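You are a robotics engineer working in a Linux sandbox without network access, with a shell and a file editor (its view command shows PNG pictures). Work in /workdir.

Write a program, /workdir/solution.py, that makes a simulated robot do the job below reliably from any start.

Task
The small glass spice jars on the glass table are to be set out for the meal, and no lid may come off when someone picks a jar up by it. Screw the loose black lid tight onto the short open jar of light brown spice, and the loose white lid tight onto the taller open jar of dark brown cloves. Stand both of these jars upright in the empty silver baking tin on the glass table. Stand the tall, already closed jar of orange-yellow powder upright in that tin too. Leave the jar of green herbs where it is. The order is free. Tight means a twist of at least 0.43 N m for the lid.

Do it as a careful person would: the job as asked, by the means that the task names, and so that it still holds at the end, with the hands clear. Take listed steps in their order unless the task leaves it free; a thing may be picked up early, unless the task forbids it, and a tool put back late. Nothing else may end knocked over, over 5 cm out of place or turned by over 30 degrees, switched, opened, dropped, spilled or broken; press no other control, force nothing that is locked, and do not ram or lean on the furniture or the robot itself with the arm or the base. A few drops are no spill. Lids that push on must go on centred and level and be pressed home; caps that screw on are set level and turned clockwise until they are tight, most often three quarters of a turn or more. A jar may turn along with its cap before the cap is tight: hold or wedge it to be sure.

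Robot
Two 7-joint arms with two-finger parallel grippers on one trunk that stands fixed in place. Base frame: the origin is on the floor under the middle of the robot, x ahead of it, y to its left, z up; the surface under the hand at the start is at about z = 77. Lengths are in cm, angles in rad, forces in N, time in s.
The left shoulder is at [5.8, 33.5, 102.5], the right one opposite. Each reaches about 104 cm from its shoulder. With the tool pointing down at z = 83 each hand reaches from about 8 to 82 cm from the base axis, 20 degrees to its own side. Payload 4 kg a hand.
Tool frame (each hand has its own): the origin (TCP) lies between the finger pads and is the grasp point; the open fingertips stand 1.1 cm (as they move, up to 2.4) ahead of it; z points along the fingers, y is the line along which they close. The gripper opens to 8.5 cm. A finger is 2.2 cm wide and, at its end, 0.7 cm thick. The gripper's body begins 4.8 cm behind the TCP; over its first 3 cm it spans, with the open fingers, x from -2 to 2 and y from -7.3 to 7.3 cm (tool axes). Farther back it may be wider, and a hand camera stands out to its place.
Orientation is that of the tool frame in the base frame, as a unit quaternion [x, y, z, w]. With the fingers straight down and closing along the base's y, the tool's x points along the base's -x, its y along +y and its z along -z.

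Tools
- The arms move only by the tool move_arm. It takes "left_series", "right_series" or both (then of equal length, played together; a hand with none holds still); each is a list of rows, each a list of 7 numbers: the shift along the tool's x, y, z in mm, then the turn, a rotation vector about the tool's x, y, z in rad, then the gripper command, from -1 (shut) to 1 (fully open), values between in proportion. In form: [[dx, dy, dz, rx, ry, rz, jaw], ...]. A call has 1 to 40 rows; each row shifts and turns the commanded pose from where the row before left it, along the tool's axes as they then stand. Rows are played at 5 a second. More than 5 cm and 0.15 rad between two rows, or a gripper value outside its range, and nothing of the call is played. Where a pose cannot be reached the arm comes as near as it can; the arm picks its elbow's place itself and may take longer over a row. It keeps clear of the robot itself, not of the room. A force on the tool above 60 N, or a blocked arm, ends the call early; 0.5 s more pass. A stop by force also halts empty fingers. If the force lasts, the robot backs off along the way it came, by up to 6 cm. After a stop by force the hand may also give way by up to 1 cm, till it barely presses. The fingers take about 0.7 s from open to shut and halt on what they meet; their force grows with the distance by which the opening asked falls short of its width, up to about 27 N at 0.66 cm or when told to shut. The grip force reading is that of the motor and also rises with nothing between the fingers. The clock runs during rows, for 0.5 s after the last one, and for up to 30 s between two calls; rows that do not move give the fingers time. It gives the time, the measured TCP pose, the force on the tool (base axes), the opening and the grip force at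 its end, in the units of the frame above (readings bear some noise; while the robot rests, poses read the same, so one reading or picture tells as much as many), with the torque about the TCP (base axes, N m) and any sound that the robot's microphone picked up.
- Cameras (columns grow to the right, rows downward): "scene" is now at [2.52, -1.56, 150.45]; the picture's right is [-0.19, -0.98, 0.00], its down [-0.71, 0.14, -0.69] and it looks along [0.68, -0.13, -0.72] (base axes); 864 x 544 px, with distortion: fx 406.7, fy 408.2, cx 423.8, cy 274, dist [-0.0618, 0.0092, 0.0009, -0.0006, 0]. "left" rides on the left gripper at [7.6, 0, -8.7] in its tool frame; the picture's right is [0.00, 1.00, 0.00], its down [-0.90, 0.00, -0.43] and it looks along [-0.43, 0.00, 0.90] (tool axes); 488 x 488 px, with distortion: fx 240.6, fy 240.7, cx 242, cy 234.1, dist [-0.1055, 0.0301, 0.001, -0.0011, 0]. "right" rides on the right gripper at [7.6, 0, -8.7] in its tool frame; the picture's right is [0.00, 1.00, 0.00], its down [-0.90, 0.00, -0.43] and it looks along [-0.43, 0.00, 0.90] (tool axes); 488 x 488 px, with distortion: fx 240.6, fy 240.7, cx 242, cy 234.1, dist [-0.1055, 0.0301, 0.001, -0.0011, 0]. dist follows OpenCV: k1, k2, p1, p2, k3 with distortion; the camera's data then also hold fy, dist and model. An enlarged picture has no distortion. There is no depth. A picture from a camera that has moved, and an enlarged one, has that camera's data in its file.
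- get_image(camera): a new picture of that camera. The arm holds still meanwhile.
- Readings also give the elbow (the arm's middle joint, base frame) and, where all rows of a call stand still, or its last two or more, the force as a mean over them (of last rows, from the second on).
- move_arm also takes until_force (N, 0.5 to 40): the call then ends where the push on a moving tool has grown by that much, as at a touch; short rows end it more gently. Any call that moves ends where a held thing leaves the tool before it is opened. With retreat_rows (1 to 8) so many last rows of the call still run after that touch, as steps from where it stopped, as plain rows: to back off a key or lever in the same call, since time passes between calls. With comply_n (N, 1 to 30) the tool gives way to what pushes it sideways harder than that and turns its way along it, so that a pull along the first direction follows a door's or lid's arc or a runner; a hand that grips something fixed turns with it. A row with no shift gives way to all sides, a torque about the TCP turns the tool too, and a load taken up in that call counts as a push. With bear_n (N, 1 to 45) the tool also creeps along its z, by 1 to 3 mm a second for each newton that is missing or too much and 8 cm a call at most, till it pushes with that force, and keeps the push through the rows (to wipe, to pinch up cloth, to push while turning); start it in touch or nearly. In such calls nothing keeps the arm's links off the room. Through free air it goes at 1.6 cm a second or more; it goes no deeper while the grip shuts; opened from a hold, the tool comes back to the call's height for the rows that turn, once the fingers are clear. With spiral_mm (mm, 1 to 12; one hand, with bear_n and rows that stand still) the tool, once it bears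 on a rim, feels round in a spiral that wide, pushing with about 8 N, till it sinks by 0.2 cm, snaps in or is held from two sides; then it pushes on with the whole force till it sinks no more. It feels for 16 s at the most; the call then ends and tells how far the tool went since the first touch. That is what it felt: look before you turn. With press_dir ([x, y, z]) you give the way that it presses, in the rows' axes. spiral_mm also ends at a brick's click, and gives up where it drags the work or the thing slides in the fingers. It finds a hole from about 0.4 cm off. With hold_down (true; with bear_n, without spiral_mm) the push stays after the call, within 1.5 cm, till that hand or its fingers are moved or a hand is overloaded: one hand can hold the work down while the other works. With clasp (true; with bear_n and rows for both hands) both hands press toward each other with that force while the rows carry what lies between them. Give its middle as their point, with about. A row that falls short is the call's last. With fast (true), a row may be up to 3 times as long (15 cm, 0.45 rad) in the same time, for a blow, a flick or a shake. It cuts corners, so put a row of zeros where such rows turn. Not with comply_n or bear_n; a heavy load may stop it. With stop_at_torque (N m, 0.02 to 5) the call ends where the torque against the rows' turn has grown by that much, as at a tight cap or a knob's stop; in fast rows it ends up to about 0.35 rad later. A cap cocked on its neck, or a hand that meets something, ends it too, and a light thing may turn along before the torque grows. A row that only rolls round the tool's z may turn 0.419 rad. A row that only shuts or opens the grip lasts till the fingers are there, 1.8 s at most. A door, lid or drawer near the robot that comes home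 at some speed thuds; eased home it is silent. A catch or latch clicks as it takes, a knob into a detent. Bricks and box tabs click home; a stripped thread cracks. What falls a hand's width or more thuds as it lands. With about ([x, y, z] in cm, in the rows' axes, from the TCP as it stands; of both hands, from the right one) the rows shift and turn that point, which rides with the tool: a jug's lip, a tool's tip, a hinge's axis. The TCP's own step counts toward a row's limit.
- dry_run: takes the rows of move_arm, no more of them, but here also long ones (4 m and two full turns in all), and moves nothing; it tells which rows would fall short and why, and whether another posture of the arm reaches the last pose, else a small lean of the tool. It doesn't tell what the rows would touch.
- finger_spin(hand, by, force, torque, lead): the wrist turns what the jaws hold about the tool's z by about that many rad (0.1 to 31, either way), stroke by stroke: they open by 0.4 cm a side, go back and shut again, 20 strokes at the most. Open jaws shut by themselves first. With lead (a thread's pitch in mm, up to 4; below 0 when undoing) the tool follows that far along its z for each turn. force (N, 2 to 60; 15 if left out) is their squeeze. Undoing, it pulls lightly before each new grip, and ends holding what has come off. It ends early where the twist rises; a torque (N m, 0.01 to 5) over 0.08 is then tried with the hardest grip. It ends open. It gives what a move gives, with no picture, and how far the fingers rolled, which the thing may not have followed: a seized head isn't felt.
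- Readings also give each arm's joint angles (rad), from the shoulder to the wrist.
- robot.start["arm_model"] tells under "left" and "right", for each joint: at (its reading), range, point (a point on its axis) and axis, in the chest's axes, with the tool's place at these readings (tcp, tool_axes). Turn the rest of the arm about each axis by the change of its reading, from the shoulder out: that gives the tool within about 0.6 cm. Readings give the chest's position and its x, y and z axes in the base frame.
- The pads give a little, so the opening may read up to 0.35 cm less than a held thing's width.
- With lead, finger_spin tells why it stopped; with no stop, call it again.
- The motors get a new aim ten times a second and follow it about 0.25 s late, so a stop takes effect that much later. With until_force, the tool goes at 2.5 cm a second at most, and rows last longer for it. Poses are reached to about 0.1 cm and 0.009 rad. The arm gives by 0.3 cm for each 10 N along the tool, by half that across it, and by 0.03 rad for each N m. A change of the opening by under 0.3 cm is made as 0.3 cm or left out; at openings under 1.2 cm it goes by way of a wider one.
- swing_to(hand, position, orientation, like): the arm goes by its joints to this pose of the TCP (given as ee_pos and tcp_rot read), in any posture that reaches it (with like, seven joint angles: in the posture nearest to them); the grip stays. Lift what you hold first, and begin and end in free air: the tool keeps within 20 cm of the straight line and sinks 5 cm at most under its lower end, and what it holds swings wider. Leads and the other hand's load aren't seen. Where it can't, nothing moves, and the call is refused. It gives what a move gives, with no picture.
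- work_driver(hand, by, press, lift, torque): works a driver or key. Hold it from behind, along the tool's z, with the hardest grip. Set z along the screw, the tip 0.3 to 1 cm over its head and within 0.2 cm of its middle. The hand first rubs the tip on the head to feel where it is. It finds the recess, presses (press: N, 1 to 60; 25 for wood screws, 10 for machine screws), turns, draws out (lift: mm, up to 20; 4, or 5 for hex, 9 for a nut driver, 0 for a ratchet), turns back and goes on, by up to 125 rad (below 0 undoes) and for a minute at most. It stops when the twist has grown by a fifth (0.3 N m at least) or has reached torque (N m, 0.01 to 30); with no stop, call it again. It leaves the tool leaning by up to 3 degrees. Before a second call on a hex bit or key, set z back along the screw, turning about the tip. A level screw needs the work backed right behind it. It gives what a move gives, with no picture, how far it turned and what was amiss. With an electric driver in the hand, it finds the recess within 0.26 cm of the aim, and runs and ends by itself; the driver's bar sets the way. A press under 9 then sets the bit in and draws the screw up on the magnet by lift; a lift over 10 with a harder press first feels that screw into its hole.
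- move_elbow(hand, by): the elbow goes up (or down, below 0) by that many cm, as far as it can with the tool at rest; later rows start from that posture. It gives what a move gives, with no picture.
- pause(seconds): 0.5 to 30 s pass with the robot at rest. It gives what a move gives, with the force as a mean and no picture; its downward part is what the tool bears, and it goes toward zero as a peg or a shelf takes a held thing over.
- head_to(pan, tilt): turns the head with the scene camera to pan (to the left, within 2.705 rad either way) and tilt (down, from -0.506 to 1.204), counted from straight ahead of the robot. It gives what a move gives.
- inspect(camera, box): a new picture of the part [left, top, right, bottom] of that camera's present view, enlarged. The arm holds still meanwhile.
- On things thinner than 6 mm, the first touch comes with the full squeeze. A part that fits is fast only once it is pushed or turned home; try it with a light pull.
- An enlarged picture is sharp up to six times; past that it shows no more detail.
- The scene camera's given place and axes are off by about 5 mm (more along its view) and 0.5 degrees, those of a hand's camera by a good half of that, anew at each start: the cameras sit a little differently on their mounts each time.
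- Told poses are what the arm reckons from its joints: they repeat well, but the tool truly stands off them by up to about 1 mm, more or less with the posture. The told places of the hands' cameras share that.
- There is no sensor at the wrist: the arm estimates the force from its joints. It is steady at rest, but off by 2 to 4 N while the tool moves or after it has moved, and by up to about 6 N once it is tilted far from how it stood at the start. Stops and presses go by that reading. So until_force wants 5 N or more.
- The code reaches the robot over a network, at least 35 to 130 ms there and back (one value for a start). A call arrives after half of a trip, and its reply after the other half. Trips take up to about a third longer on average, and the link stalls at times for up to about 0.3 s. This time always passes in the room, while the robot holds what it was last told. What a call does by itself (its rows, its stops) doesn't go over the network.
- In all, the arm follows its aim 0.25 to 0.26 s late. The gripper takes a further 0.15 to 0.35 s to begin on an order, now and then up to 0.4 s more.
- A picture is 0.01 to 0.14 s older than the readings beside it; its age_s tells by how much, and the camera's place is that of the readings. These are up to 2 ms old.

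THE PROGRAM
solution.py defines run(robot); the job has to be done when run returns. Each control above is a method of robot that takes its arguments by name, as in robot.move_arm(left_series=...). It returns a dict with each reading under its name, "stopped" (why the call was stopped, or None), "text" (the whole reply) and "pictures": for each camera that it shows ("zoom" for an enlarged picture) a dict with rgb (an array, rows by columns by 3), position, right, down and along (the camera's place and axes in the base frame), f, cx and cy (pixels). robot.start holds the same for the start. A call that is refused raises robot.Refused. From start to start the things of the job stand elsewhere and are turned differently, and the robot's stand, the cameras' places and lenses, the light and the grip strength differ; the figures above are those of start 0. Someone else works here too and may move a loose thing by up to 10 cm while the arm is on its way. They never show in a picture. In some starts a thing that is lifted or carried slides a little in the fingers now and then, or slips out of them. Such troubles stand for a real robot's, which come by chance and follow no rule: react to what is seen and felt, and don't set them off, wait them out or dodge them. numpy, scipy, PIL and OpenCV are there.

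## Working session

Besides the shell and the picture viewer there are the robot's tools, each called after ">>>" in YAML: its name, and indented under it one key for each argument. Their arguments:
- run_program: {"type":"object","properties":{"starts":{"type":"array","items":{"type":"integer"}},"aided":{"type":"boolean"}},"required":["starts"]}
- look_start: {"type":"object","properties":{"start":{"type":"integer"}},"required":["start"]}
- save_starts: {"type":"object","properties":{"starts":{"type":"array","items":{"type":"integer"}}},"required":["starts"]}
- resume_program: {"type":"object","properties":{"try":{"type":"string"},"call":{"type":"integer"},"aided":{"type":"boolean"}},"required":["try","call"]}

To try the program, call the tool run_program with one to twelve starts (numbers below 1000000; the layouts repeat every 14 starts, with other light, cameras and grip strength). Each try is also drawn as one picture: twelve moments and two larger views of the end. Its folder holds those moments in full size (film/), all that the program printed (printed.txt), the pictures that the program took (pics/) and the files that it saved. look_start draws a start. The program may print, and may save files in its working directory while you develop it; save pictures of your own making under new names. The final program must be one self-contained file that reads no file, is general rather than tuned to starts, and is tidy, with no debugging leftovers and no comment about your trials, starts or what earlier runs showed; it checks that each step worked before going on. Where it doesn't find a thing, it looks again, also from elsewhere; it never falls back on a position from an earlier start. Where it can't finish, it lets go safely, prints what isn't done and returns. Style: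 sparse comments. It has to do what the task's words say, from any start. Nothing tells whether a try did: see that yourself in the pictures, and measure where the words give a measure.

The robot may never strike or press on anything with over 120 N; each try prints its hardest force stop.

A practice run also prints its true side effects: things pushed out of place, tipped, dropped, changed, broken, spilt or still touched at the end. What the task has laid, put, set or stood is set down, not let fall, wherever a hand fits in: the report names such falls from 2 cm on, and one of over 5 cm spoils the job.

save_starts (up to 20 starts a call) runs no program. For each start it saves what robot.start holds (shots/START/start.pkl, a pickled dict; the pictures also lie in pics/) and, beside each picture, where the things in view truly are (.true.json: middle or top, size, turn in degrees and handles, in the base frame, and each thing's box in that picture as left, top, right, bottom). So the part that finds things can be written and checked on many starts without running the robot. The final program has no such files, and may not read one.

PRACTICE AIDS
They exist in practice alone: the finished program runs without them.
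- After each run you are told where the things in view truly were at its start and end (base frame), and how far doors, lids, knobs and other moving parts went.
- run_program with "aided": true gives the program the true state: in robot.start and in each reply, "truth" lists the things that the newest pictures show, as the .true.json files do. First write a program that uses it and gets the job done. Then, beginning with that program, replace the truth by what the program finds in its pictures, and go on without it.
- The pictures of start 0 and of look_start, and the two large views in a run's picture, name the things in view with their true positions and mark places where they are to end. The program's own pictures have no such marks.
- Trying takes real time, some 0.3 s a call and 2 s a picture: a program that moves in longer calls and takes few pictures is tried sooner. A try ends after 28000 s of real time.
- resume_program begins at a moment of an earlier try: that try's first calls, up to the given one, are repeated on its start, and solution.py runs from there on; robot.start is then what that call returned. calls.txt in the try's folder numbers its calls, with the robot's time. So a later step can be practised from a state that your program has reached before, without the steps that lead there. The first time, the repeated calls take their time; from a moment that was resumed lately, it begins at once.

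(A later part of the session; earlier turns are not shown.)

```bash
cd /workdir && ls && wc -l dev/*.py && cat dev/p0_head.py dev/p1_see.py
```

```text
__pycache__
build.sh
camlib.py
crop.py
dev
evalp.py
inh.sh
ls.sh
mos.py
moved.py
pics
pr.sh
recheck_eval.py
ringeval.py
ringgeo.py
runs
shots
solution.py
start0
survey_dbg.py
survey_eval.py
tin_dbg.py
tin_eval.py
tr.py
views.py
   52 dev/base.py
   62 dev/dbg.py
  120 dev/p0_head.py
  210 dev/p1_see.py
   72 dev/p2_shape.py
  164 dev/p3_hand.py
  135 dev/p4_plan.py
  325 dev/p5_job.py
 1140 total
"""Screw the loose lids onto the two open spice jars and stand three jars in the baking tin.

The right hand holds a jar from the side while the left hand seats and turns its lid.
Lengths are in cm and angles in rad. A hand's pose is (x, y, z, heading, lean): the heading
points to the camera's side of the hand, and the fingers lean that way from straight down.
"""
from collections import Counter
from contextlib import suppress
from copy import deepcopy
from dataclasses import dataclass, replace
from functools import lru_cache
from itertools import product

import cv2
import numpy as np
from scipy.ndimage import maximum_filter
from scipy.spatial import Delaunay
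from scipy.spatial.transform import Rotation

rad = np.radians

TABLE = 77.0
AREA = (28.0, 108.0, -48.0, 48.0)
JAR_RADIUS, LID_RADIUS, LID_HEIGHT = 2.6, 2.2, 1.3
RING_RADIUS, RING_DEPTH = 1.98, 1.25
CAP_RISE = 0.35
TIN_HALF, TIN_HEIGHT, TIN_FLOOR = np.array([13.0, 9.0]), 3.0, 0.4

HOVER = TABLE + 19.5
HOLD_LEAN, STANDOFF = rad(76), 7.0
STROKE = rad(80)
TIGHT, TIGHTEN_TO = 0.43, 0.75
SEEN, SURE = 0.6, 0.75
MAX_STEPS, MAX_FAILURES = 45, 6

PARKED = {"left": (42, 40, 108, rad(-60), 0), "right": (42, -42, 108, rad(60), 0)}
LOOKOUTS = [
    {"left": (57, 29, 110, rad(-90), rad(35)), "right": (58, -28, 110, rad(90), rad(32))},
    {"left": (66, 22, 106, rad(-55), rad(32)), "right": (66, -22, 106, rad(50), rad(32))},
    {"left": (44, 20, 106, rad(-65), rad(25)), "right": (46, -24, 106, rad(60), rad(25))},
]


class Setback(Exception):
    """A step did not work; the job goes on after a fresh look."""


@dataclass(eq=False)
class Thing:
    name: str
    bare_height: float
    shade: int  # of its lid or neck ring: 1 white, 0 grey, -1 black
    filling: str = None
    lid: "Thing" = None  # the loose lid that belongs on it
    is_lid: bool = False
    capped: bool = False
    tight: bool = False
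    found: bool = False
    xy: np.ndarray = None  # where it was last seen or left
    base: float = 0.0  # how high above the table it stands

    @property
    def is_open(self):
        return self.lid is not None and not self.capped

    @property
    def radius(self):
        return LID_RADIUS if self.is_lid else JAR_RADIUS

    @property
    def height(self):
        return self.bare_height + CAP_RISE * self.capped

    @property
    def top(self):
        return TABLE + self.base + self.height


@dataclass
class Tin:
    xy: np.ndarray
    yaw: float

    @property
    def axes(self):
        return np.array([unit(self.yaw), unit(self.yaw + np.pi / 2)])

    def floor(self, xy):
        return TIN_FLOOR * (self.inset(xy) > 0)

    def inset(self, xy):
        """How far points lie inside the rim; below zero outside."""
        over = np.abs((xy - self.xy) @ self.axes.T) - TIN_HALF + 1.5
        return 1.5 - np.linalg.norm(np.maximum(over, 0), axis=-1) - np.minimum(over.max(-1), 0)


def unit(angle):
    return np.array([np.cos(angle), np.sin(angle)])


def wrap(angle):
    return (angle + np.pi) % (2 * np.pi) - np.pi


def dist(a, b):
    return float(np.linalg.norm(np.asarray(a) - b))


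def ramp(value, low, high):
    return np.clip((value - low) / (high - low), 0, 1)


def circle(xy, radius, z):
    return np.array([[*(xy + radius * unit(a)), z] for a in np.arange(16) * np.pi / 8])


def tip_length(gap):
    return 2.4 - 1.3 * (gap / 8.5) ** 2.7


# ---------------------------------------------------------------- seeing

class View:
    """A picture as log brightness, redness and yellowness, sampled at places in the room."""

    def __init__(self, picture, slack):
        self.slack = slack
        self.origin = np.array(picture["position"], float)
        self.axes = np.array([picture[k] for k in ("right", "down", "along")], float)
        self.lens = (picture["f"], picture.get("fy", picture["f"]), picture["cx"], picture["cy"])
        self.distortion = picture.get("dist", np.zeros(5))
        smooth = cv2.GaussianBlur(np.asarray(picture["rgb"], np.float32), (0, 0), 0.6)
        r, g, b = np.moveaxis(np.log(smooth + 12), 2, 0)
        light = np.log(smooth @ np.float32([0.4, 0.45, 0.15]) + 12)
        self.image = np.dstack([light, r - g, (r + g) / 2 - b, np.ones_like(r)])

    def project(self, points):
        x, y, z = np.moveaxis((points - self.origin) @ self.axes.T, -1, 0)
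        x, y = (np.clip(a / np.maximum(z, 0.5), -1.6, 1.6) for a in (x, y))
        k1, k2, p1, p2, _ = self.distortion
        r2 = x * x + y * y
        gain = 1 + k1 * r2 + k2 * r2 * r2
        fx, fy, cx, cy = self.lens
        u = fx * (x * gain + 2 * p1 * x * y + p2 * (r2 + 2 * x * x)) + cx
        v = fy * (y * gain + 2 * p2 * x * y + p1 * (r2 + 2 * y * y)) + cy
        return np.stack([u, v], -1).astype(np.float32)

    def hide(self, corners):
        hull = cv2.convexHull(self.project(corners).round().astype(np.int32))
        cv2.fillConvexPoly(self.image, hull, (0, 0, 0, 0))

    def is_above(self, xy, z):
        return dist(self.origin[:2], xy) < 1.2 * (self.origin[2] - z)

    def hide_behind(self, things, z):
        """Leaves out what these things cover of the level z."""
        for thing in things:
            if thing.top > z + 1.5:
                self.hide(np.vstack([circle(thing.xy, LID_RADIUS, h) for h in (z, thing.top)]))

    def plane(self, xs, ys, z):
        """Colours on a level grid, and which of them are in sight."""
        grid = np.stack(np.meshgrid(xs, ys, [z], indexing="ij"), -1)[:, :, 0]
        seen = cv2.remap(self.image, self.project(grid), None, cv2.INTER_LINEAR)
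        return np.moveaxis(seen[..., :3], 2, 0).copy(), seen[..., 3] > 0.99


def grid_over(area, cell, border=0):
    x0, x1, y0, y1 = area
    return [low + cell * np.arange(-border, int((high - low) / cell) + 1 + border)
            for low, high in ((x0, x1), (y0, y1))]


def around(xy, reach):
    return xy[0] - reach, xy[0] + reach, xy[1] - reach, xy[1] + reach


def filling_match(view, thing, xs, ys):
    """How well the colour under a lid fits the jar's spice; 1 where the view can't tell."""
    best, known = 0.0, False
    for height in (1.0, 2.2, 0.55 * thing.height):
        (light, red, yellow), seen = view.plane(xs, ys, TABLE + height)
        match = {"orange": ramp(yellow, 0.4, 0.7) * ramp(red, 0.1, 0.2) * ramp(light, 3.6, 4.0),
                 "brown": ramp(light, 4.5, 4.1) * ramp(red, 0.0, 0.1)}[thing.filling]
        best, known = np.maximum(best, match * seen), known | seen
    sideways = np.hypot(xs[:, None] - view.origin[0], ys[None] - view.origin[1])
    known = known & (sideways * (thing.height - 2.2) / (view.origin[2] - TABLE) > 3.0)
    return np.where(known, best, 1.0)


def outline_score(view, thing, area, cell, spokes=24, edge=0.22):
    """For each place in the area: how well the thing's lid or neck ring fits, and if it shows."""
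    pad = int(2.8 / cell)
    xs, ys = grid_over(area, cell)
    wide = grid_over(area, cell, pad)
    ways = [unit(a) for a in np.arange(spokes) * 2 * np.pi / spokes]
    top, seen = view.plane(*wide, thing.top - RING_DEPTH * thing.is_open)

    def at(image, offset):
        i, j = np.rint(offset / cell).astype(int) + pad
        return image[..., i:i + len(xs), j:j + len(ys)]

    def ring_fit(way):
        ring, outer, inner = (at(top, (RING_RADIUS + side * (edge + 0.25)) * way)
                              for side in (0, 1, -1))
        ridge = np.minimum(thing.shade * (ring[0] - outer[0]), thing.shade * (ring[0] - inner[0]))
        greyer = np.minimum(outer[2], inner[2]) - ring[2]
        return np.clip(np.maximum(ridge / 0.2, np.minimum(greyer / 0.12, 0.7)), -0.5, 1)

    def lid_fit(way):
        inside, out = at(top, (LID_RADIUS - edge - 0.05) * way), (LID_RADIUS + edge) * way
        if thing.shade:
            facing = ((view.origin[0] - xs[:, None]) * way[0]
                      + (view.origin[1] - ys[None]) * way[1]) > LID_RADIUS
            step = inside - np.where(facing, at(foot, out), at(top, out))
            contrast = np.maximum(thing.shade * step[0] / 0.25, np.minimum(-step[2] / 0.15, 0.8))
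        else:
            contrast = np.abs(inside - at(top, out)).sum(0) / 0.375
        return np.clip(contrast, -1, 1) - ramp(np.abs(inside - own).sum(0), 0.25, 0.9)

    prior = 1.0
    if not thing.is_open:
        foot = view.plane(*wide, thing.top - LID_HEIGHT)[0]
        own = sum(at(top, way) for way in ways[::2]) / len(ways[::2])
        tone = {1: (4.5, 4.9), 0: (4.1, 4.5), -1: (5.3, 4.8)}[thing.shade]
        prior = ramp(own[0], *tone) * ramp(np.abs(own[1:]).sum(0), 0.7, 0.35)
        if thing.filling:
            prior = prior * (0.4 + 0.6 * filling_match(view, thing, xs, ys))
    total = shown = 0.0
    for way in ways:
        visible = at(seen, (LID_RADIUS + edge) * way)
        total = total + (ring_fit if thing.is_open else lid_fit)(way) * visible
        shown = shown + visible
    return np.maximum(total / np.maximum(shown, 0.8 * spokes), 0) * prior, shown >= 0.7 * spokes


def staying_put(xs, ys, last):
    """A bonus for the place where a thing was, and a penalty for places far from it."""
    if last is None:
        return 0.0
    away = np.hypot(xs[:, None] - last[0], ys[None] - last[1])
    return 0.2 * (ramp(away, 2.0, 1.5) - ramp(away, 12.0, 14.0))


def search(views, thing, area, others=(), cell=0.14):
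    """The best place for a thing by all views together, and its score."""
    total = weight = 0.0
    for view in views:
        score, shown = outline_score(view, thing, area, cell)
        spread = maximum_filter(score, 2 * int(view.slack / cell) + 1)
        total = total + cv2.GaussianBlur(spread.astype(np.float32), (0, 0), 0.3 / cell) * shown
        weight = weight + shown
    xs, ys = grid_over(area, cell)
    fused = total / np.maximum(weight, min(2, len(views))) + staying_put(xs, ys, thing.xy)
    for other in others:
        fused[np.hypot(xs[:, None] - other.xy[0], ys[None] - other.xy[1]) < 3.5] = 0
    i, j = np.unravel_index(fused.argmax(), fused.shape)
    return np.array([xs[i], ys[j]]), float(fused[i, j])


def search_all(views, things):
    """Each thing's best place and its score; tall things first, since they hide lower ones."""
    views, placed, results = deepcopy(views), [], {}
    for thing in sorted(things, key=lambda thing: -thing.height):
        for view in views:
            view.hide_behind(placed, thing.top)
        xy, score = results[thing] = search(views, thing, AREA, placed)
        if score > SEEN:
            placed.append(replace(thing, xy=xy))
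    return results


def pinpoint(view, thing, xy, reach=1.2, cell=0.03):
    """The thing's exact place near xy as one view has it."""
    area = around(xy, reach)
    score = np.mean([outline_score(view, thing, area, cell, 40, edge)[0]
                     for edge in (0.08, 0.22)], axis=0)
    xs, ys = grid_over(area, cell)
    peak = np.maximum(score - 0.9 * score.max(), 0) + 1e-12
    return np.array([peak.sum(1) @ xs, peak.sum(0) @ ys]) / peak.sum()


def search_tin(views, area, last, cell=0.4):
    """The tin by the edges of its rim and its grey floor, and its score."""
    pad = int(16.4 / cell)
    xs, ys = grid_over(area, cell)
    fine = grid_over(area, cell / 2, 2 * pad)
    size = (len(ys) + 2 * pad, len(xs) + 2 * pad)
    angles = rad(np.arange(0, 180, 2.5))
    edges, grey, sight = np.zeros((len(angles), size[1], size[0]), np.float32), 0.0, 0.0

    def coarse(image):
        image = cv2.GaussianBlur(image.astype(np.float32), (0, 0), 1.0)
        return np.pad(image, (0, 1))[::2, ::2][:size[1], :size[0]]

    for view in views:
        colour, seen = view.plane(*fine, TABLE + TIN_HEIGHT)
        seen = cv2.erode(seen.astype(np.uint8), np.ones((5, 5), np.uint8))
        gx, gy = np.gradient(colour, axis=(1, 2))
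        xx, yy, xy = (coarse((a * b).sum(0) * seen) for a, b in ((gx, gx), (gy, gy), (gx, gy)))
        for k, angle in enumerate(angles):
            across = (xx - yy) * np.cos(2 * angle) + 2 * xy * np.sin(2 * angle)
            aligned = ramp(across / (xx + yy + 0.003), 0.3, 0.9).astype(np.float32)
            edges[k] += cv2.GaussianBlur(aligned, (0, 0), 0.7 * view.slack / cell)
        grey = grey + coarse(ramp(np.abs(colour[1]) + np.abs(colour[2]), 0.45, 0.25) * seen)
        sight = sight + coarse(seen)

    def mean(image, kernel):
        total, weight = (cv2.filter2D(a, -1, kernel / kernel.sum())[pad:-pad, pad:-pad]
                         for a in (image, sight))
        return np.maximum(total, 0) / np.maximum(weight, 1.8)

    offsets = cell * np.arange(-pad, pad + 1)
    offsets = np.stack(np.meshgrid(offsets, offsets, indexing="ij"), -1)
    best = (None, -1.0)
    for k, yaw in enumerate(angles):
        local = offsets @ Tin(0, yaw).axes.T
        inside = np.abs(local) < TIN_HALF - 1.5
        score = 0.3 + 0.7 * mean(grey, 1.0 * inside.all(-1))
        for axis, sign in product((0, 1), (1, -1)):
            side = ramp(np.abs(sign * local[..., axis] - TIN_HALF[axis] + 0.15), cell, 0)
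            facing = edges[(k + axis * len(angles) // 2) % len(angles)]
            score = score * mean(facing, side * inside[..., 1 - axis]) ** 0.25
        score = score + 0.4 * staying_put(xs, ys, last and last.xy)
        i, j = np.unravel_index(score.argmax(), score.shape)
        if score[i, j] > best[1]:
            best = (Tin(np.array([xs[i], ys[j]]), yaw), float(score[i, j]))
    return best
```

```bash
cd /workdir && cat dev/p2_shape.py dev/p3_hand.py
```

```text
# ---------------------------------------------------------------- the hands' shape

def frame(pose):
    (c, s), (level, lean) = unit(pose[3]), unit(pose[4])
    return np.array([[level * c, s, lean * c], [level * s, -c, lean * s], [lean, 0, -level]])


def box(xs, ys, zs, step=None):
    """A box's corners, or with a step a lattice that fills it."""
    return np.array(list(product(*(
        np.linspace(a, b, int(abs(b - a) / step) + 2 if step else 2) for a, b in (xs, ys, zs)))))


def gripper_parts(gap):
    """Corners of the convex parts of the gripper that its own camera sees, in tool axes."""
    half, tip = gap / 2, tip_length(gap)
    parts = [box((-2, 3.6), (-4, 4), (-5.0, -7.5))]
    for side in (1, -1):
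        root = box((-1.4, 1.4), (side * half, side * (half + 2.2)), (tip - 4, tip - 4))
        parts.append(np.vstack([box((-1.2, 1.2), (side * half, side * (half + 0.9)), (tip, tip)), root]))
        parts.append(np.vstack([box((-2, 2), (side * (half - 0.3), side * (half + 3.4)), (tip - 4, tip - 5)),
                                box((-2, 2), (side * 0.5, side * 7.3), (-7.5, -7.5))]))
    return parts


@lru_cache(None)
def hand_lattice(gap):
    """Points that fill the hand, its wrist and its camera's line of sight, in tool axes."""
    half, tip = gap / 2, tip_length(gap)
    parts = [box((-2, 2), (-4, 4), (-4.8, -8), 1.5), box((6.3, 9.6), (-1.6, 1.6), (-7.8, -11.5), 1.5),
             box((4, 8.5), (-4.7, 4.7), (-15, -18.5), 2.0), np.linspace((4, 0, -3.5), (7, 0, -8), 4)]
    for side in (1, -1):
        for back in np.arange(0, 4.5, 1.0):
            parts.append(box((-1.1, 1.1), (side * half, side * (half + 0.7 + 0.55 * back)),
                             (tip - back, tip - back), 1.2))
        parts.append(box((-2, 2), (side * half, side * (5 + 0.27 * gap)), (tip - 5, -8), 1.5))
    parts.append([[*unit(a) * (4.0 if z > -14 else 5.2), z]
                  for a in np.arange(0, 6.2, 0.39) for z in np.arange(-8, -37, -2.0)])
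    return np.vstack(parts)


def hand_points(pose, gap):
    return hand_lattice(gap) @ frame(pose).T + pose[:3]


def raised(pose, by):
    return pose + [0, 0, by, 0, 0]


def hovering(pose):
    return raised(pose, max(HOVER - pose[2], 0))


def grasp_pose(thing, xy, base, heading, lean):
    if thing.is_lid:
        z = 0.25 + tip_length(2 * LID_RADIUS) * np.cos(lean) + 1.1 * np.sin(lean)
    else:
        z = thing.height - 3.1
    return np.array([*xy, TABLE + base + z, heading, lean])


def holding_pose(xy, heading, back=0.0):
    """The side grip on a jar at xy, drawn back along the fingers by so much."""
    pose = np.array([*xy, TABLE + 2.9, heading, HOLD_LEAN])
    pose[:3] -= (0.8 + back) * frame(pose)[:, 2]
    return pose


def opening(thing):
    return 7.0 if thing.is_lid else 8.0


# ---------------------------------------------------------------- moving

class Link:
    """The robot with its newest readings."""

    def __init__(self, robot):
        self.robot = robot
        self.readings = dict(robot.start)

    def call(self, name, **arguments):
        try:
            reply = getattr(self.robot, name)(**arguments)
        except self.robot.Refused as refusal:
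            raise Setback(f"{name} was refused: {refusal}") from None
        self.readings.update(reply)
        return reply


class Hand:
    """One arm; pose and axes are the commanded ones, from which rows count."""

    def __init__(self, link, side):
        self.link, self.side = link, side
        model = link.readings["arm_model"][side]
        self.shoulder = np.add(link.readings["chest position"], model["point"][1])
        self.roll_sign = -np.sign(np.dot(model["axis"][6], model["tool_axes"][2]))
        self.jaw = 2 * min(self.gap, 8.5) / 8.5 - 1
        self.load = self.taken_at = None
        self.sync()

    def read(self, name):
        return np.array(self.link.readings[f"{self.side}_{name}"], float)

    @property
    def gap(self):
        return float(self.read("finger_gap"))

    def outward(self, xy):
        return np.arctan2(xy[1] - self.shoulder[1], xy[0] - self.shoulder[0])

    def measured(self):
        place, axes = self.read("ee_pos"), Rotation.from_quat(self.read("tcp_rot")).as_matrix()
        rough = self.outward(place) + self.roll_sign * self.read("joint angles")[6]
        heading = rough + wrap(np.arctan2(axes[0, 1], -axes[1, 1]) - rough)
        lean = np.arctan2(axes[:2, 2] @ unit(heading), -axes[2, 2])
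        return np.array([*place, heading, lean]), axes

    def sync(self):
        self.pose, self.axes = self.measured()

    def reaches(self, pose):
        wrist = pose[:3] - 31.0 * frame(pose)[:, 2]
        swing = abs(pose[3] - self.outward(pose))
        return 30 < dist(wrist, self.shoulder) < 70.5 and swing < rad(100 if pose[4] else 155)

    def rows(self, goals, step=4.0, turn=0.13):
        """Eased rows through the goals, and the pose after each."""
        pose, axes, rows, poses = self.pose, self.axes, [], []
        for goal in goals:
            way = np.asarray(goal, float) - pose
            if np.abs(way).max() < 1e-3:
                continue
            need = max(np.linalg.norm(way[:3]) / step, np.linalg.norm(way[3:]) / turn)
            shares = np.ones(1) if need < 0.5 else np.r_[0.4, np.ones(int(need + 0.2)), 0.4]
            for share in shares / shares.sum():
                after = frame(pose + share * way)
                rows.append([*(10 * share * way[:3] @ axes),
                             *Rotation.from_matrix(axes.T @ after).as_rotvec(), self.jaw])
                pose, axes = pose + share * way, after
                poses.append(pose)
        return np.array(rows).tolist(), poses

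    def play(self, rows, **options):
        stopped = self.link.call("move_arm", **{f"{self.side}_series": rows}, **options)["stopped"]
        if stopped:
            self.sync()
        return stopped or ""

    def follow(self, goals, step=4.0, turn=0.13, **options):
        """Goes through the goals; gives the reason if the arm stopped on the way."""
        rows, poses = self.rows(goals, step, turn)
        for i in range(0, len(rows), 40):
            stopped = self.play(rows[i:i + 40], **options)
            if stopped:
                return stopped
            self.pose = poses[i:i + 40][-1]
            self.axes = frame(self.pose)
        return ""

    def move(self, *goals, **options):
        stopped = self.follow(goals, **options)
        self.check_load()
        if stopped or dist(self.read("ee_pos"), self.pose[:3]) > 1.2:
            self.sync()
            raise Setback(f"the {self.side} hand did not get there ({stopped or 'fell short'})")

    def settle(self, goal):
        """In free air: trims the command until the measured place is the goal's."""
        for _ in range(3):
            miss = goal[:3] - self.read("ee_pos")
            if np.linalg.norm(miss) < 0.1:
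                break
            self.follow([np.r_[self.pose[:3] + 0.8 * miss, goal[3:]]])
        self.pose = np.r_[goal[:3], self.pose[3:]]

    def touch(self, goal, force=6.0):
        """Goes slowly toward the goal; tells whether it met something."""
        stopped = self.follow([goal], step=0.3, until_force=force)
        self.check_load()
        return bool(stopped)

    def set_gap(self, gap):
        self.jaw = 2 * gap / 8.5 - 1
        self.play([[0.0] * 6 + [self.jaw]])

    def grip(self, thing, width):
        self.set_gap(0.0)
        if abs(self.gap - width + 0.05) > 0.3:
            raise Setback(f"the {self.side} hand has no proper grip on the {thing.name}")

    def check_load(self):
        """Lets go of a thing that has slipped; if the fingers caught its top, lowers it first."""
        if not self.load or self.gap > 2 * self.load.radius - 0.55:
            return
        lost, self.load = self.load, None
        lost.xy = self.pose[:2]
        self.link.call("pause", seconds=0.5)
        if self.gap > 1.0:
            drop = max(self.pose[2] - self.taken_at[2] + lost.base, 0)
            self.follow([raised(self.pose, -drop)], step=0.2, until_force=5.0)
        self.set_gap(8.5)
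        self.link.call("pause", seconds=1.0)
        raise Setback(f"the {lost.name} slipped from the {self.side} hand")

    def can_follow(self, goals):
        rows, _ = self.rows(goals, step=25.0, turn=0.8)
        reply = self.link.call("dry_run", **{f"{self.side}_series": rows[:40]})
        return "fall short" not in reply["text"]

    def look(self):
        view = View(self.link.call("get_image", camera=self.side)["pictures"][self.side], 0.5)
        pose, axes = self.measured()
        for part in gripper_parts(self.gap):
            view.hide(part @ axes.T + pose[:3])
        return view


def move_together(goals):
    """Moves several hands at once, each to its goal."""
    plans = {hand: hand.rows([goal]) for hand, goal in goals.items()}
    count = max(len(rows) for rows, _ in plans.values())
    link = next(iter(goals)).link
    for i in range(0, count, 40):
        series = {f"{hand.side}_series": (rows + [[0.0] * 6 + [hand.jaw]] * count)[i:min(i + 40, count)]
                  for hand, (rows, _) in plans.items()}
        stopped = link.call("move_arm", **series)["stopped"]
        if stopped:
            break
    for hand in goals:
        hand.sync()
    if stopped:
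        raise Setback(f"the arms were stopped ({stopped})")
```

```bash
cd /workdir && cat dev/p4_plan.py dev/dbg.py build.sh ls.sh inh.sh
```

```text
# ---------------------------------------------------------------- planning

class Layout:
    """Where things stand, and which grips and ways keep clear of them."""

    def __init__(self, jars):
        self.jars, self.tin, self.known_top = jars, None, None

    @property
    def things(self):
        return self.jars + [jar.lid for jar in self.jars if jar.is_open]

    def others(self, *skip):
        return [t for t in self.things if t.xy is not None and t not in skip]

    def mark_table(self, things):
        """The glass is hard to see, but it is there between the things that stand on it."""
        corners = self.tin.xy + box((-1, 1), (-1, 1), (0, 0))[:, :2] * TIN_HALF @ self.tin.axes
        self.known_top = Delaunay(np.vstack([corners] + [circle(t.xy, 3.0, 0)[:, :2] for t in things]))

    def on_table(self, xy):
        return self.known_top.find_simplex(xy) >= 0

    def in_tin(self, jar):
        return jar.found and self.tin.inset(jar.xy) > JAR_RADIUS - 0.6

    def clearance(self, points, *skip):
        xy, z = points[:, :2], points[:, 2]
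        gaps = [np.maximum(np.abs(self.tin.inset(xy)) - 0.3, z - TABLE - TIN_HEIGHT).min()]
        gaps += [np.maximum(np.hypot(*(xy - t.xy).T) - t.radius, z - t.top).min()
                 for t in self.others(*skip)]
        return min(gaps)

    def room(self, xy, thing):
        """The distance from xy to the nearest other thing, the tin counted as solid."""
        return min([-self.tin.inset(xy)] + [dist(xy, t.xy) - t.radius for t in self.others(thing)])

    def free_places(self, thing):
        """Places on the table with their costs; near and roomy ones are cheap."""
        places = np.array(list(product(*grid_over(AREA, 2.0))))
        rooms = [(xy, self.room(xy, thing)) for xy in places[self.on_table(places)]]
        return [(xy, 0.035 * dist(xy, thing.xy) + 0.3 * max(9 - room, 0))
                for xy, room in rooms if room > thing.radius + 3.0]

    def slots(self, jar):
        """Places in the tin with their costs; its ends come first, so that three jars fit."""
        slots = []
        for u, v in product(np.linspace(-8, 8, 9), (-4.0, -2.0, 0.0, 2.0, 4.0)):
            xy = self.tin.xy + np.array([u, v]) @ self.tin.axes
            gap = min([dist(xy, other.xy) for other in self.others(jar)], default=99)
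            if gap > 6.8:
                slots.append((xy, 0.15 * (8 - abs(u)) + 0.3 * max(9 - gap, 0) + 0.03 * abs(v)))
        return slots

    def grips(self, hand, thing, xy, lean):
        """The best pose with this lean at which the hand can take or leave the thing at xy."""
        best = (np.inf, None)
        for swing in rad(sorted(range(-135, 136, 15), key=abs)):
            pose = grasp_pose(thing, xy, self.tin.floor(xy), hand.outward(xy) + swing, lean)
            if 0.3 * abs(swing) > best[0]:
                break
            if hand.reaches(pose) and hand.reaches(hovering(pose)):
                clear = self.clearance(hand_points(pose, opening(thing)), thing)
                cost = 0.3 * abs(swing) + max(2.0 - clear, 0)
                if clear > 0.5 and cost < best[0]:
                    best = (cost, pose)
        return best

    def transfers(self, hands, thing, goals):
        """Ways to take the thing to one of the goals as (hand, take, leave), the best first."""
        found = []
        for hand, lean in product(hands, rad([0, 10, 20, 30, 40])):
            cost, take = self.grips(hand, thing, thing.xy, lean)
            if take is None or (thing.is_lid and lean > rad(31)):
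                continue
            ends = self.endings(hand, thing, lean, goals)
            found += [(cost + extra + 1.5 * lean, hand, take, leave) for extra, leave in ends[:2]]
        return [plan[1:] for plan in sorted(found, key=lambda plan: plan[0])]

    def endings(self, hand, thing, lean, goals):
        ends = []
        for xy, extra in sorted(goals, key=lambda goal: goal[1]):
            if ends and extra > min(end[0] for end in ends):
                break
            cost, leave = self.grips(hand, thing, xy, lean)
            if leave is not None:
                ends.append((cost + extra, leave))
        return sorted(ends, key=lambda end: end[0])

    def route(self, hand, thing, start, goal):
        """Waypoints from above one grip to above another, low and round what is in the way."""
        width = round(2 * thing.radius, 1)
        standing = grasp_pose(thing, thing.xy, 0.0, 0.0, start[4])[2]

        def passable(a, b, lift):
            for share in np.linspace(0, 1, int(dist(a[:2], b[:2]) / 1.5 + abs(a[3] - b[3]) * 5) + 2):
                pose = a + share * (b - a)
                points = np.vstack([hand_points(pose, width), circle(pose[:2], thing.radius, TABLE + lift)])
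                margin = 0.5 if min(dist(pose[:2], p[:2]) for p in (start, goal)) < 2 else 0.85
                if self.clearance(points, thing) < margin:
                    return False
            return True

        way = goal - start
        aside = np.r_[unit(np.arctan2(way[1], way[0]) + np.pi / 2), 0, 0, 0]
        bends = [(0.5, 0)] + list(product((0.5, 0.2, 0.8, 0.0, 1.0), (3, -3, 6, -6, 9, -9, 13, -13)))
        for lift in (2.2, 4.2, 8.6, 11.0, 12.8):
            a, b = (raised(pose, standing + lift - pose[2]) for pose in (start, goal))
            for share, out in sorted(bends, key=lambda bend: abs(bend[1])):
                via = a + share * (b - a) + out * aside
                if out and not (self.on_table(via[:2]) and hand.reaches(via)):
                    continue
                if passable(a, via, lift) and passable(via, b, lift):
                    return [a, via, b] if out else [a, b]
        return [hovering(start), hovering(goal)]

    def hold_cost(self, holder, turner, jar, xy):
        """The best heading from which to hold the jar at xy while the other hand turns its lid."""
        best = (np.inf, None)
        for heading in rad(range(40, 95, 6)):
            hold, ready = holding_pose(xy, heading), holding_pose(xy, heading, STANDOFF)
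            top = np.array([*xy, jar.top + 2.0, heading, 0.0])
            strokes = [top + [0, 0, 0, k * STROKE / 2, 0] for k in (-1, 0, 1)]
            if not (all(holder.reaches(p) for p in (hold, ready, hovering(ready)))
                    and all(turner.reaches(hovering(p)) for p in strokes)):
                continue
            clear = self.clearance(np.vstack(
                [hand_points(p, 8.5) for p in (hold, ready)] + [hand_points(p, 6.0) for p in strokes]),
                jar, jar.lid)
            cost = abs(heading - rad(66)) + 0.7 * max(2.5 - clear, 0)
            if clear > 1.0 and cost < best[0]:
                best = (cost, heading)
        return best




# ---- development logging
import json, os, time as _time, traceback as _tb
np.set_printoptions(precision=2, suppress=True, linewidth=200)
_log = open("log.txt", "w", buffering=1)
_meta = open("meta.jsonl", "w", buffering=1)
def LOG(*a): print(*a, file=_log)
_call = Link.call
_n = [0]
_last = []
def _changes(r):
    out = []
    for t in r.get("truth", []):
        c = np.array(t["centre"], float)
        same = [p for p in _last if p["name"] == t["name"]]
        p = min(same, key=lambda p: dist(p["centre"], c), default=None)
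        if p is not None and dist(p["centre"], c) < 0.15 and abs(p["tilt"] - t["tilt"]) < 2:
            continue
        s = f"{t['name'][:5]}{t['centre']}T{t['tilt']}".replace(" ", "")
        for h in ("left", "right"):
            R = Rotation.from_quat(r[h + "_tcp_rot"]).as_matrix()
            if dist(r[h + "_ee_pos"], c) < 6 and r[h + "_finger_gap"] < 5.5:
                s += f"in{h[0]}{(c - r[h + '_ee_pos']) @ R}"
        out.append(s)
        if p is not None and (t["name"] != "lid" or len(same) > 1):
            _last.remove(p)
        _last.append(t)
    return " ".join(out)
def _logged(self, name, **kw):
    r = _call(self, name, **kw); _n[0] += 1
    who = ">".join(f.name for f in _tb.extract_stack()[:-1] if f.name not in ("run", "work", "<module>", "_run_code", "_run_module_as_main", "play", "follow", "wrapped", "_run"))
    s = f"{_n[0]} {name} [{who}] "
    if name in ("move_arm", "pause"):
        for h in ("left", "right"):
            if f"{h}_series" in kw or name == "pause":
                R = Rotation.from_quat(r[h + "_tcp_rot"]).as_matrix()
                s += f"t{r['time']} {h[0]} p{r[h+'_ee_pos']} az{np.degrees(np.arctan2(R[0,1],-R[1,1])):.1f} ln{np.degrees(np.arccos(np.clip(-R[2,2],-1,1))):.1f} F{r[h+'_force']} Tz{r['left_torque'][2]}/{r['right_torque'][2]} g{r[h+'_finger_gap']}/{r[h+'_grip_force']} "
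        s += " ".join(f"{k}={v}" for k, v in kw.items() if not k.endswith("series"))
        for line in r["text"].split("\n"):
            if not line.startswith(("left_", "right_", "chest", "head pan", "time", "left joints", "right joints", "stops so far", "truth")):
                s += " || " + line[:300]
    elif name == "dry_run":
        s += r["text"][:200]
    LOG(s)
    if "truth" in r and "left_ee_pos" in r:
        c = _changes(r)
        if c: LOG("    TRUTH", c)
    if name in ("get_image", "inspect"):
        keep = {k: v for k, v in self.readings.items() if k.endswith(("ee_pos", "tcp_rot", "finger_gap")) or k == "truth"}
        print(json.dumps(dict(keep, n=_n[0], who=who, cam=kw["camera"], kind=name), default=lambda a: np.asarray(a).tolist()), file=_meta)
    return r
Link.call = _logged
def _wrap(name):
    f = globals()[name]
    def wrapped(*a, **k):
        r = f(*a, **k); LOG("   ", name, getattr(a[1], "name", ""), r); return r
    globals()[name] = wrapped
for _name in ("search", "pinpoint", "search_tin"): _wrap(_name)
_init = Setback.__init__
def _sb(self, msg): LOG("!!!", msg); _init(self, msg)
Setback.__init__ = _sb
#!/bin/bash
cd /workdir; cat dev/p0_head.py dev/p1_see.py dev/p2_shape.py dev/p3_hand.py dev/p4_plan.py dev/p5_job.py > solution.py
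if [ "$1" != final ]; then cat dev/dbg.py >> solution.py; fi
if [ -n "$2" ]; then cat $2 >> solution.py; fi
python3 -m py_compile solution.py
#!/bin/bash
# ls.sh run from to
awk -v a=$2 -v b=$3 '/^[0-9]/{n=$1} n>=a&&n<=b' runs/$1/log.txt | sed -e 's/move_arm //' -e 's/, /,/g' | cut -c1-${4:-200}
#!/bin/bash
for d in "$@"; do echo "== $d"; grep -E 'TRUTH.*in[lr]|!!!|grip>set_gap.*' $d/log.txt | grep -v 'regrip\|hold>grip' | sed -e 's/move_arm //' -e 's/, /,/g' -e 's/ F\[.*g\([0-9]\)/ g\1/' -e 's/    TRUTH//' | cut -c1-150; done
```

```bash
cd /workdir && cat dev/p5_job.py
```

```text
# ---------------------------------------------------------------- the job

class Job:
    def __init__(self, robot):
        self.link = Link(robot)
        self.turner, self.holder = self.hands = Hand(self.link, "left"), Hand(self.link, "right")
        self.jars = [
            Thing("jar of orange-yellow powder", 11.2, 0, "orange", tight=True),
            Thing("jar of cloves", 9.2, 1, "brown", Thing("white lid", LID_HEIGHT, 1, is_lid=True)),
            Thing("jar of light brown spice", 6.8, -1, None, Thing("black lid", LID_HEIGHT, -1, is_lid=True))]
        self.herbs = Thing("jar of herbs", 8.2, 0)
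        self.layout = Layout(self.jars + [self.herbs])

    # ---- looking

    def overview(self):
        x0, x1, y0, y1 = AREA
        self.link.call("head_to", pan=0.0, tilt=0.87)
        whole = View(self.link.call("get_image", camera="scene")["pictures"]["scene"], 1.8)
        corners = whole.project(box((x0 + 4, x1 - 10), (y0 + 16, y1 - 16), (TABLE, TABLE + 6)))
        low = np.maximum(corners.min(0), 0)
        high = np.minimum(corners.max(0), whole.image.shape[1::-1])
        zoom = self.link.call("inspect", camera="scene", box=[int(v) for v in (*low, *high)])
        return View(zoom["pictures"]["zoom"], 1.8)

    def survey(self, thorough):
        """Finds everything anew, from further lookouts as long as something is in doubt."""
        layout, views = self.layout, []
        for lookout in LOOKOUTS:
            move_together({hand: lookout[hand.side] for hand in self.hands})
            views += [hand.look() for hand in self.hands]
            if lookout is LOOKOUTS[0]:
                views.append(self.overview())
            if thorough and lookout is not LOOKOUTS[-1]:
                continue
            tin, tin_score = search_tin(views, AREA, layout.tin)
            results = search_all(views, layout.things)
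            if tin_score > 0.36 and all(results[t][1] > SURE for t in results if t is not self.herbs):
                break
        if tin_score < 0.28:
            raise Setback("the baking tin was not found")
        layout.tin = tin
        for thing, (xy, score) in results.items():
            thing.found = score > SEEN
            if thing.found and (thing.xy is None or dist(xy, thing.xy) > 1.2):
                thing.xy = xy
            if thing.found:
                thing.base = tin.floor(xy)
        for jar in self.jars:
            if jar.is_open and jar.xy is not None and results[jar.lid][1] < SURE:
                self.look_on_top(views, jar)
        if layout.known_top is None:
            layout.mark_table([t for t in layout.others(self.herbs) if t.found])

    def look_on_top(self, views, jar):
        """A lid that is not on the table may have slipped onto its jar."""
        on_top = replace(jar.lid, xy=None, base=jar.height - 0.2)
        xy, score = search(views, on_top, around(jar.xy, 2.0))
        if score > 0.7:
            jar.lid.xy, jar.lid.base, jar.lid.found, jar.found = xy, on_top.base, True, True

    def spot(self, hand, thing):
        """Where the hand's camera has the thing; it and the jars must still be where they were."""
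        view, layout = hand.look(), self.layout
        for other in sorted(layout.others(hand.load, self.turner.load), key=lambda t: -t.height):
            if other is not thing and (other.is_lid or not other.found):
                continue
            apart = [t for t in layout.others(other) if dist(t.xy, other.xy) > 4.0]
            view.hide_behind(apart, other.top)
            xy, score = search([view], other, around(other.xy, 11.0), apart)
            if other is thing:
                if score < SEEN or dist(xy, thing.xy) > 2.0:
                    raise Setback(f"the {thing.name} is not where it was")
                place = pinpoint(view, thing, xy)
            elif score > 0.8 and dist(xy, other.xy) > 2.5 and view.is_above(xy, other.top):
                raise Setback(f"the {other.name} has been moved")
        return place

    def centre_on(self, hand, thing, heading):
        """Looks from two opposite sides, which cancels the camera's error; ends at heading."""
        away = heading - np.pi * np.sign(heading - hand.outward(thing.xy) or 1)
        places = []
        for side in (away, heading):
            self.travel(hand, np.array([*thing.xy, HOVER, side, 0.0]))
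            places.append(self.spot(hand, thing))
        thing.xy = np.mean(places, axis=0)

    # ---- taking and leaving

    def park(self, hand):
        if dist(hand.pose[:3], PARKED[hand.side][:3]) > 1.0:
            hand.move(hovering(hand.pose), PARKED[hand.side])

    def make_way_for(self, hand):
        self.park(self.holder if hand is self.turner else self.turner)

    def travel(self, hand, pose):
        self.make_way_for(hand)
        hand.move(hovering(hand.pose), hovering(pose))

    def take(self, hand, thing, pose):
        above = raised(pose, thing.top + 3.2 - pose[2])
        hand.set_gap(opening(thing))
        hand.move(above, step=0.5, until_force=9.0)
        self.spot(hand, thing)
        if thing.is_lid:
            hand.settle(above)
        hand.move(pose, step=0.5, until_force=9.0)
        hand.grip(thing, 2 * thing.radius)
        hand.load, hand.taken_at = thing, pose

    def carry(self, hand, way):
        hand.move(way[0], step=1.0)
        hand.move(*way[1:], step=1.0, turn=0.1)

    def leave(self, hand, pose):
        thing = hand.load
        if not hand.touch(raised(pose, -1.5)) or hand.pose[2] > pose[2] + 1.6:
            raise Setback(f"the {thing.name} has no level place to stand")
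        hand.load, thing.xy, thing.base = None, pose[:2], self.layout.tin.floor(pose[:2])
        hand.set_gap(opening(thing))
        hand.move(raised(hand.pose, 2.0), hovering(pose), step=3.0)
        thing.xy = self.spot(hand, thing)

    def transfer(self, thing, goals):
        """Sets the thing down at one of the goals; tells whether a hand could reach both."""
        for hand, take, leave in self.layout.transfers(self.hands, thing, goals)[:8]:
            self.make_way_for(hand)
            if hand.can_follow([hovering(take), take, raised(leave, 4), leave]):
                self.travel(hand, take)
                take[:2] = thing.xy = self.spot(hand, thing)
                self.take(hand, thing, take)
                self.carry(hand, self.layout.route(hand, thing, take, leave))
                self.leave(hand, leave)
                return True
        return False

    def relocate(self, thing, fit):
        """Moves the thing to a free place on the table; fit gives a place's extra cost."""
        goals = [(xy, cost + fit(xy)) for xy, cost in self.layout.free_places(thing)
                 if dist(xy, thing.xy) > 2.0]
        if not self.transfer(thing, [goal for goal in goals if np.isfinite(goal[1])]):
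            raise Setback(f"neither hand can move the {thing.name}")

    def stow(self, jar):
        if not self.transfer(jar, self.layout.slots(jar)):
            self.relocate(jar, lambda xy: 0.15 * dist(xy, (56.0, 0.0)))

    def let_go(self):
        """Opens both hands and lifts them clear; what they carry goes back where it stood."""
        for hand in self.hands:
            if hand.load:
                hand.follow([raised(hand.pose, 1.5)], step=1.0)
                continue
            if hand.jaw < 0:
                hand.set_gap(7.0 if hand is self.turner else 8.5)
            if hand.pose[4] > rad(60):
                hand.follow([hand.pose - [*STANDOFF * frame(hand.pose)[:, 2], 0, 0]], step=1.5)
                hand.follow([hovering(hand.pose), PARKED[hand.side]])
            hand.follow([hovering(hand.pose)], step=3.0)
        for hand in self.hands:
            if hand.load:
                way = self.layout.route(hand, hand.load, hand.pose, hand.taken_at)
                hand.follow([raised(p, max(hand.pose[2] - p[2], 0)) for p in way], step=1.0)
                hand.follow([raised(hand.taken_at, -1.5)], step=0.3, until_force=6.0)
                hand.set_gap(opening(hand.load))
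                hand.load = None
                hand.follow([hovering(hand.pose)], step=3.0)

    # ---- screwing

    def fetch_lid(self, jar, heading):
        """Takes the lid by its middle and brings it beside the jar's mouth."""
        hand, lid, layout = self.turner, jar.lid, self.layout
        turn = heading if lid.base > 1 else layout.grips(hand, lid, lid.xy, 0.0)[1][3]
        self.centre_on(hand, lid, turn)
        take = grasp_pose(lid, lid.xy, lid.base, turn, 0.0)
        self.take(hand, lid, take)
        wait = grasp_pose(lid, jar.xy + 6.0 * unit(heading), jar.height + 1.8, heading, 0.0)
        way = layout.route(hand, lid, take, wait)
        self.carry(hand, [*way, raised(wait, max(way[-1][2] - wait[2], 0))])

    def hold(self, jar, heading):
        hand, ready = self.holder, holding_pose(jar.xy, heading, STANDOFF)
        hand.set_gap(8.5)
        hand.move(np.r_[hand.pose[:3], heading, 0.0], raised(ready, 12.0) - [*6 * unit(heading), 0, 0, 0])
        hand.move(raised(ready, 8.0))
        self.spot(hand, jar)
        hand.move(ready, step=1.5)
        hand.move(holding_pose(jar.xy, heading, 1.0), step=0.5, until_force=9.0)
        hand.settle(holding_pose(jar.xy, heading, 1.0))
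        hand.move(holding_pose(jar.xy, heading), step=0.5)
        hand.grip(jar, 2 * JAR_RADIUS)

    def seat(self, jar, heading):
        """Sets the lid level on the neck and lets it sink in."""
        hand, lid = self.turner, jar.lid
        above = grasp_pose(lid, jar.xy, jar.height + 1.0, heading + STROKE / 2, 0.0)
        aside = np.r_[unit(above[3]), 0, 0, 0]

        def land(pose):
            hand.move(pose, step=1.0)
            hand.settle(pose)
            if not hand.touch(raised(pose, -2.8)):
                raise Setback(f"the {lid.name} did not meet the jar")
            return hand.pose[2]

        # The lid may have slid in the fingers, so its depth counts from a touch on the rim.
        hand.move(np.r_[(above + 1.1 * aside)[:2], hand.pose[2], above[3:]], step=1.5)
        rim = land(above + 1.1 * aside)
        for shift in (0.0, 0.6, -0.6):
            hand.move(raised(hand.pose, 1.0), step=0.5)
            if land(above + shift * aside) > rim - 0.35:
                hand.play([[0.0] * 6 + [hand.jaw]] * 10, bear_n=10.0, spiral_mm=6.0)
                hand.sync()
                hand.check_load()
            if hand.pose[2] < rim - 0.35:
                hand.load, jar.capped = None, True
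                return
        raise Setback(f"the {lid.name} did not go onto the neck")

    def regrip(self, jar, heading):
        hand = self.turner
        goal = np.array([*jar.xy, jar.top + 1.25, heading, 0.0])
        hand.set_gap(5.8)
        hand.move(goal, step=1.0)
        hand.settle(goal)
        hand.grip(jar.lid, 2 * LID_RADIUS)

    def run_down(self, jar, heading):
        """Turns the lid clockwise, stroke by stroke, till it resists; gives the angle."""
        hand, turned = self.turner, 0.0
        for _ in range(9):
            self.regrip(jar, heading + STROKE / 2)
            before = hand.pose[3]
            stopped = hand.follow([hand.pose - [0, 0, 0, STROKE, 0]], bear_n=7.0, stop_at_torque=0.45)
            turned += before - hand.measured()[0][3]
            if stopped:
                break
        return turned

    def twist(self):
        """The torque between the hands about the jar's axis, as each of them feels it."""
        return np.array([self.turner.read("torque")[2], -self.holder.read("torque")[2]])

    def tighten(self, jar, heading):
        """Turns on in small steps; gives the torque that each hand felt at the end."""
        hand = self.turner
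        self.regrip(jar, heading + STROKE / 2)
        self.link.call("pause", seconds=0.5)
        rest = self.twist()
        for _ in range(30):
            hand.follow([hand.pose - [0, 0, 0, rad(2), 0]])
            felt = self.twist() - rest
            if felt.mean() > TIGHTEN_TO and felt.min() > TIGHT + 0.1:
                break
        return felt

    def try_pull(self, jar):
        hand, lid = self.turner, jar.lid
        start = hand.pose
        if not hand.touch(raised(start, 1.5), force=7.0):
            hand.load, jar.capped = lid, False
            raise Setback(f"the {lid.name} came off again")
        hand.follow([start], step=0.3)

    def close(self, jar):
        """One step toward a tight lid: makes room to work, or screws the lid on."""
        layout, lid = self.layout, jar.lid

        def hold_cost(xy):
            return layout.hold_cost(self.holder, self.turner, jar, xy)

        heading = hold_cost(jar.xy)[1]
        if heading is None or layout.in_tin(jar):
            return self.relocate(jar, lambda xy: hold_cost(xy)[0])
        if jar.is_open and lid.base < 1 and layout.grips(self.turner, lid, lid.xy, 0.0)[1] is None:
            return self.relocate(lid, lambda xy: 0 if dist(xy, self.turner.shoulder[:2]) < 63 else np.inf)
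        if jar.capped or lid.base < 1:
            self.centre_on(self.turner, jar, heading)
        if jar.is_open:
            self.fetch_lid(jar, heading)
        self.hold(jar, heading)
        if jar.is_open:
            self.seat(jar, heading)
        self.run_down(jar, heading)
        felt = self.tighten(jar, heading)
        self.try_pull(jar)
        if felt.min() < TIGHT + 0.05:
            raise Setback(f"the {lid.name} took only {felt.min():.2f} N m")
        jar.tight = True
        print(f"The {lid.name} is tightened to {felt.mean():.2f} N m.")

    # ---- the whole

    def unfinished(self):
        return [jar for jar in self.jars if not (jar.tight and self.layout.in_tin(jar))]

    def work(self):
        failures, thorough = Counter(), False
        for _ in range(MAX_STEPS):
            jar = None
            try:
                self.let_go()
                self.survey(thorough)
                ready = [jar for jar in self.unfinished() if failures[jar] < MAX_FAILURES
                         and jar.found and (not jar.is_open or jar.lid.found)]
                if not ready:
                    break
                jar, thorough = min(ready, key=lambda jar: failures[jar] // 2), False
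                self.stow(jar) if jar.tight else self.close(jar)
            except Setback as setback:
                print(f"Looking again: {setback}.")
                failures[jar] += 1
                thorough = True
                if failures[None] >= MAX_FAILURES:
                    break
        with suppress(Setback):
            self.let_go()
        for jar in self.unfinished():
            print(f"Not done: the {jar.name} is not {'in the tin' if jar.tight else 'closed tight'}.")


def run(robot):
    Job(robot).work()
```

```bash
cd /workdir && ./build.sh x && wc -l solution.py
```

```text
1088 solution.py
```

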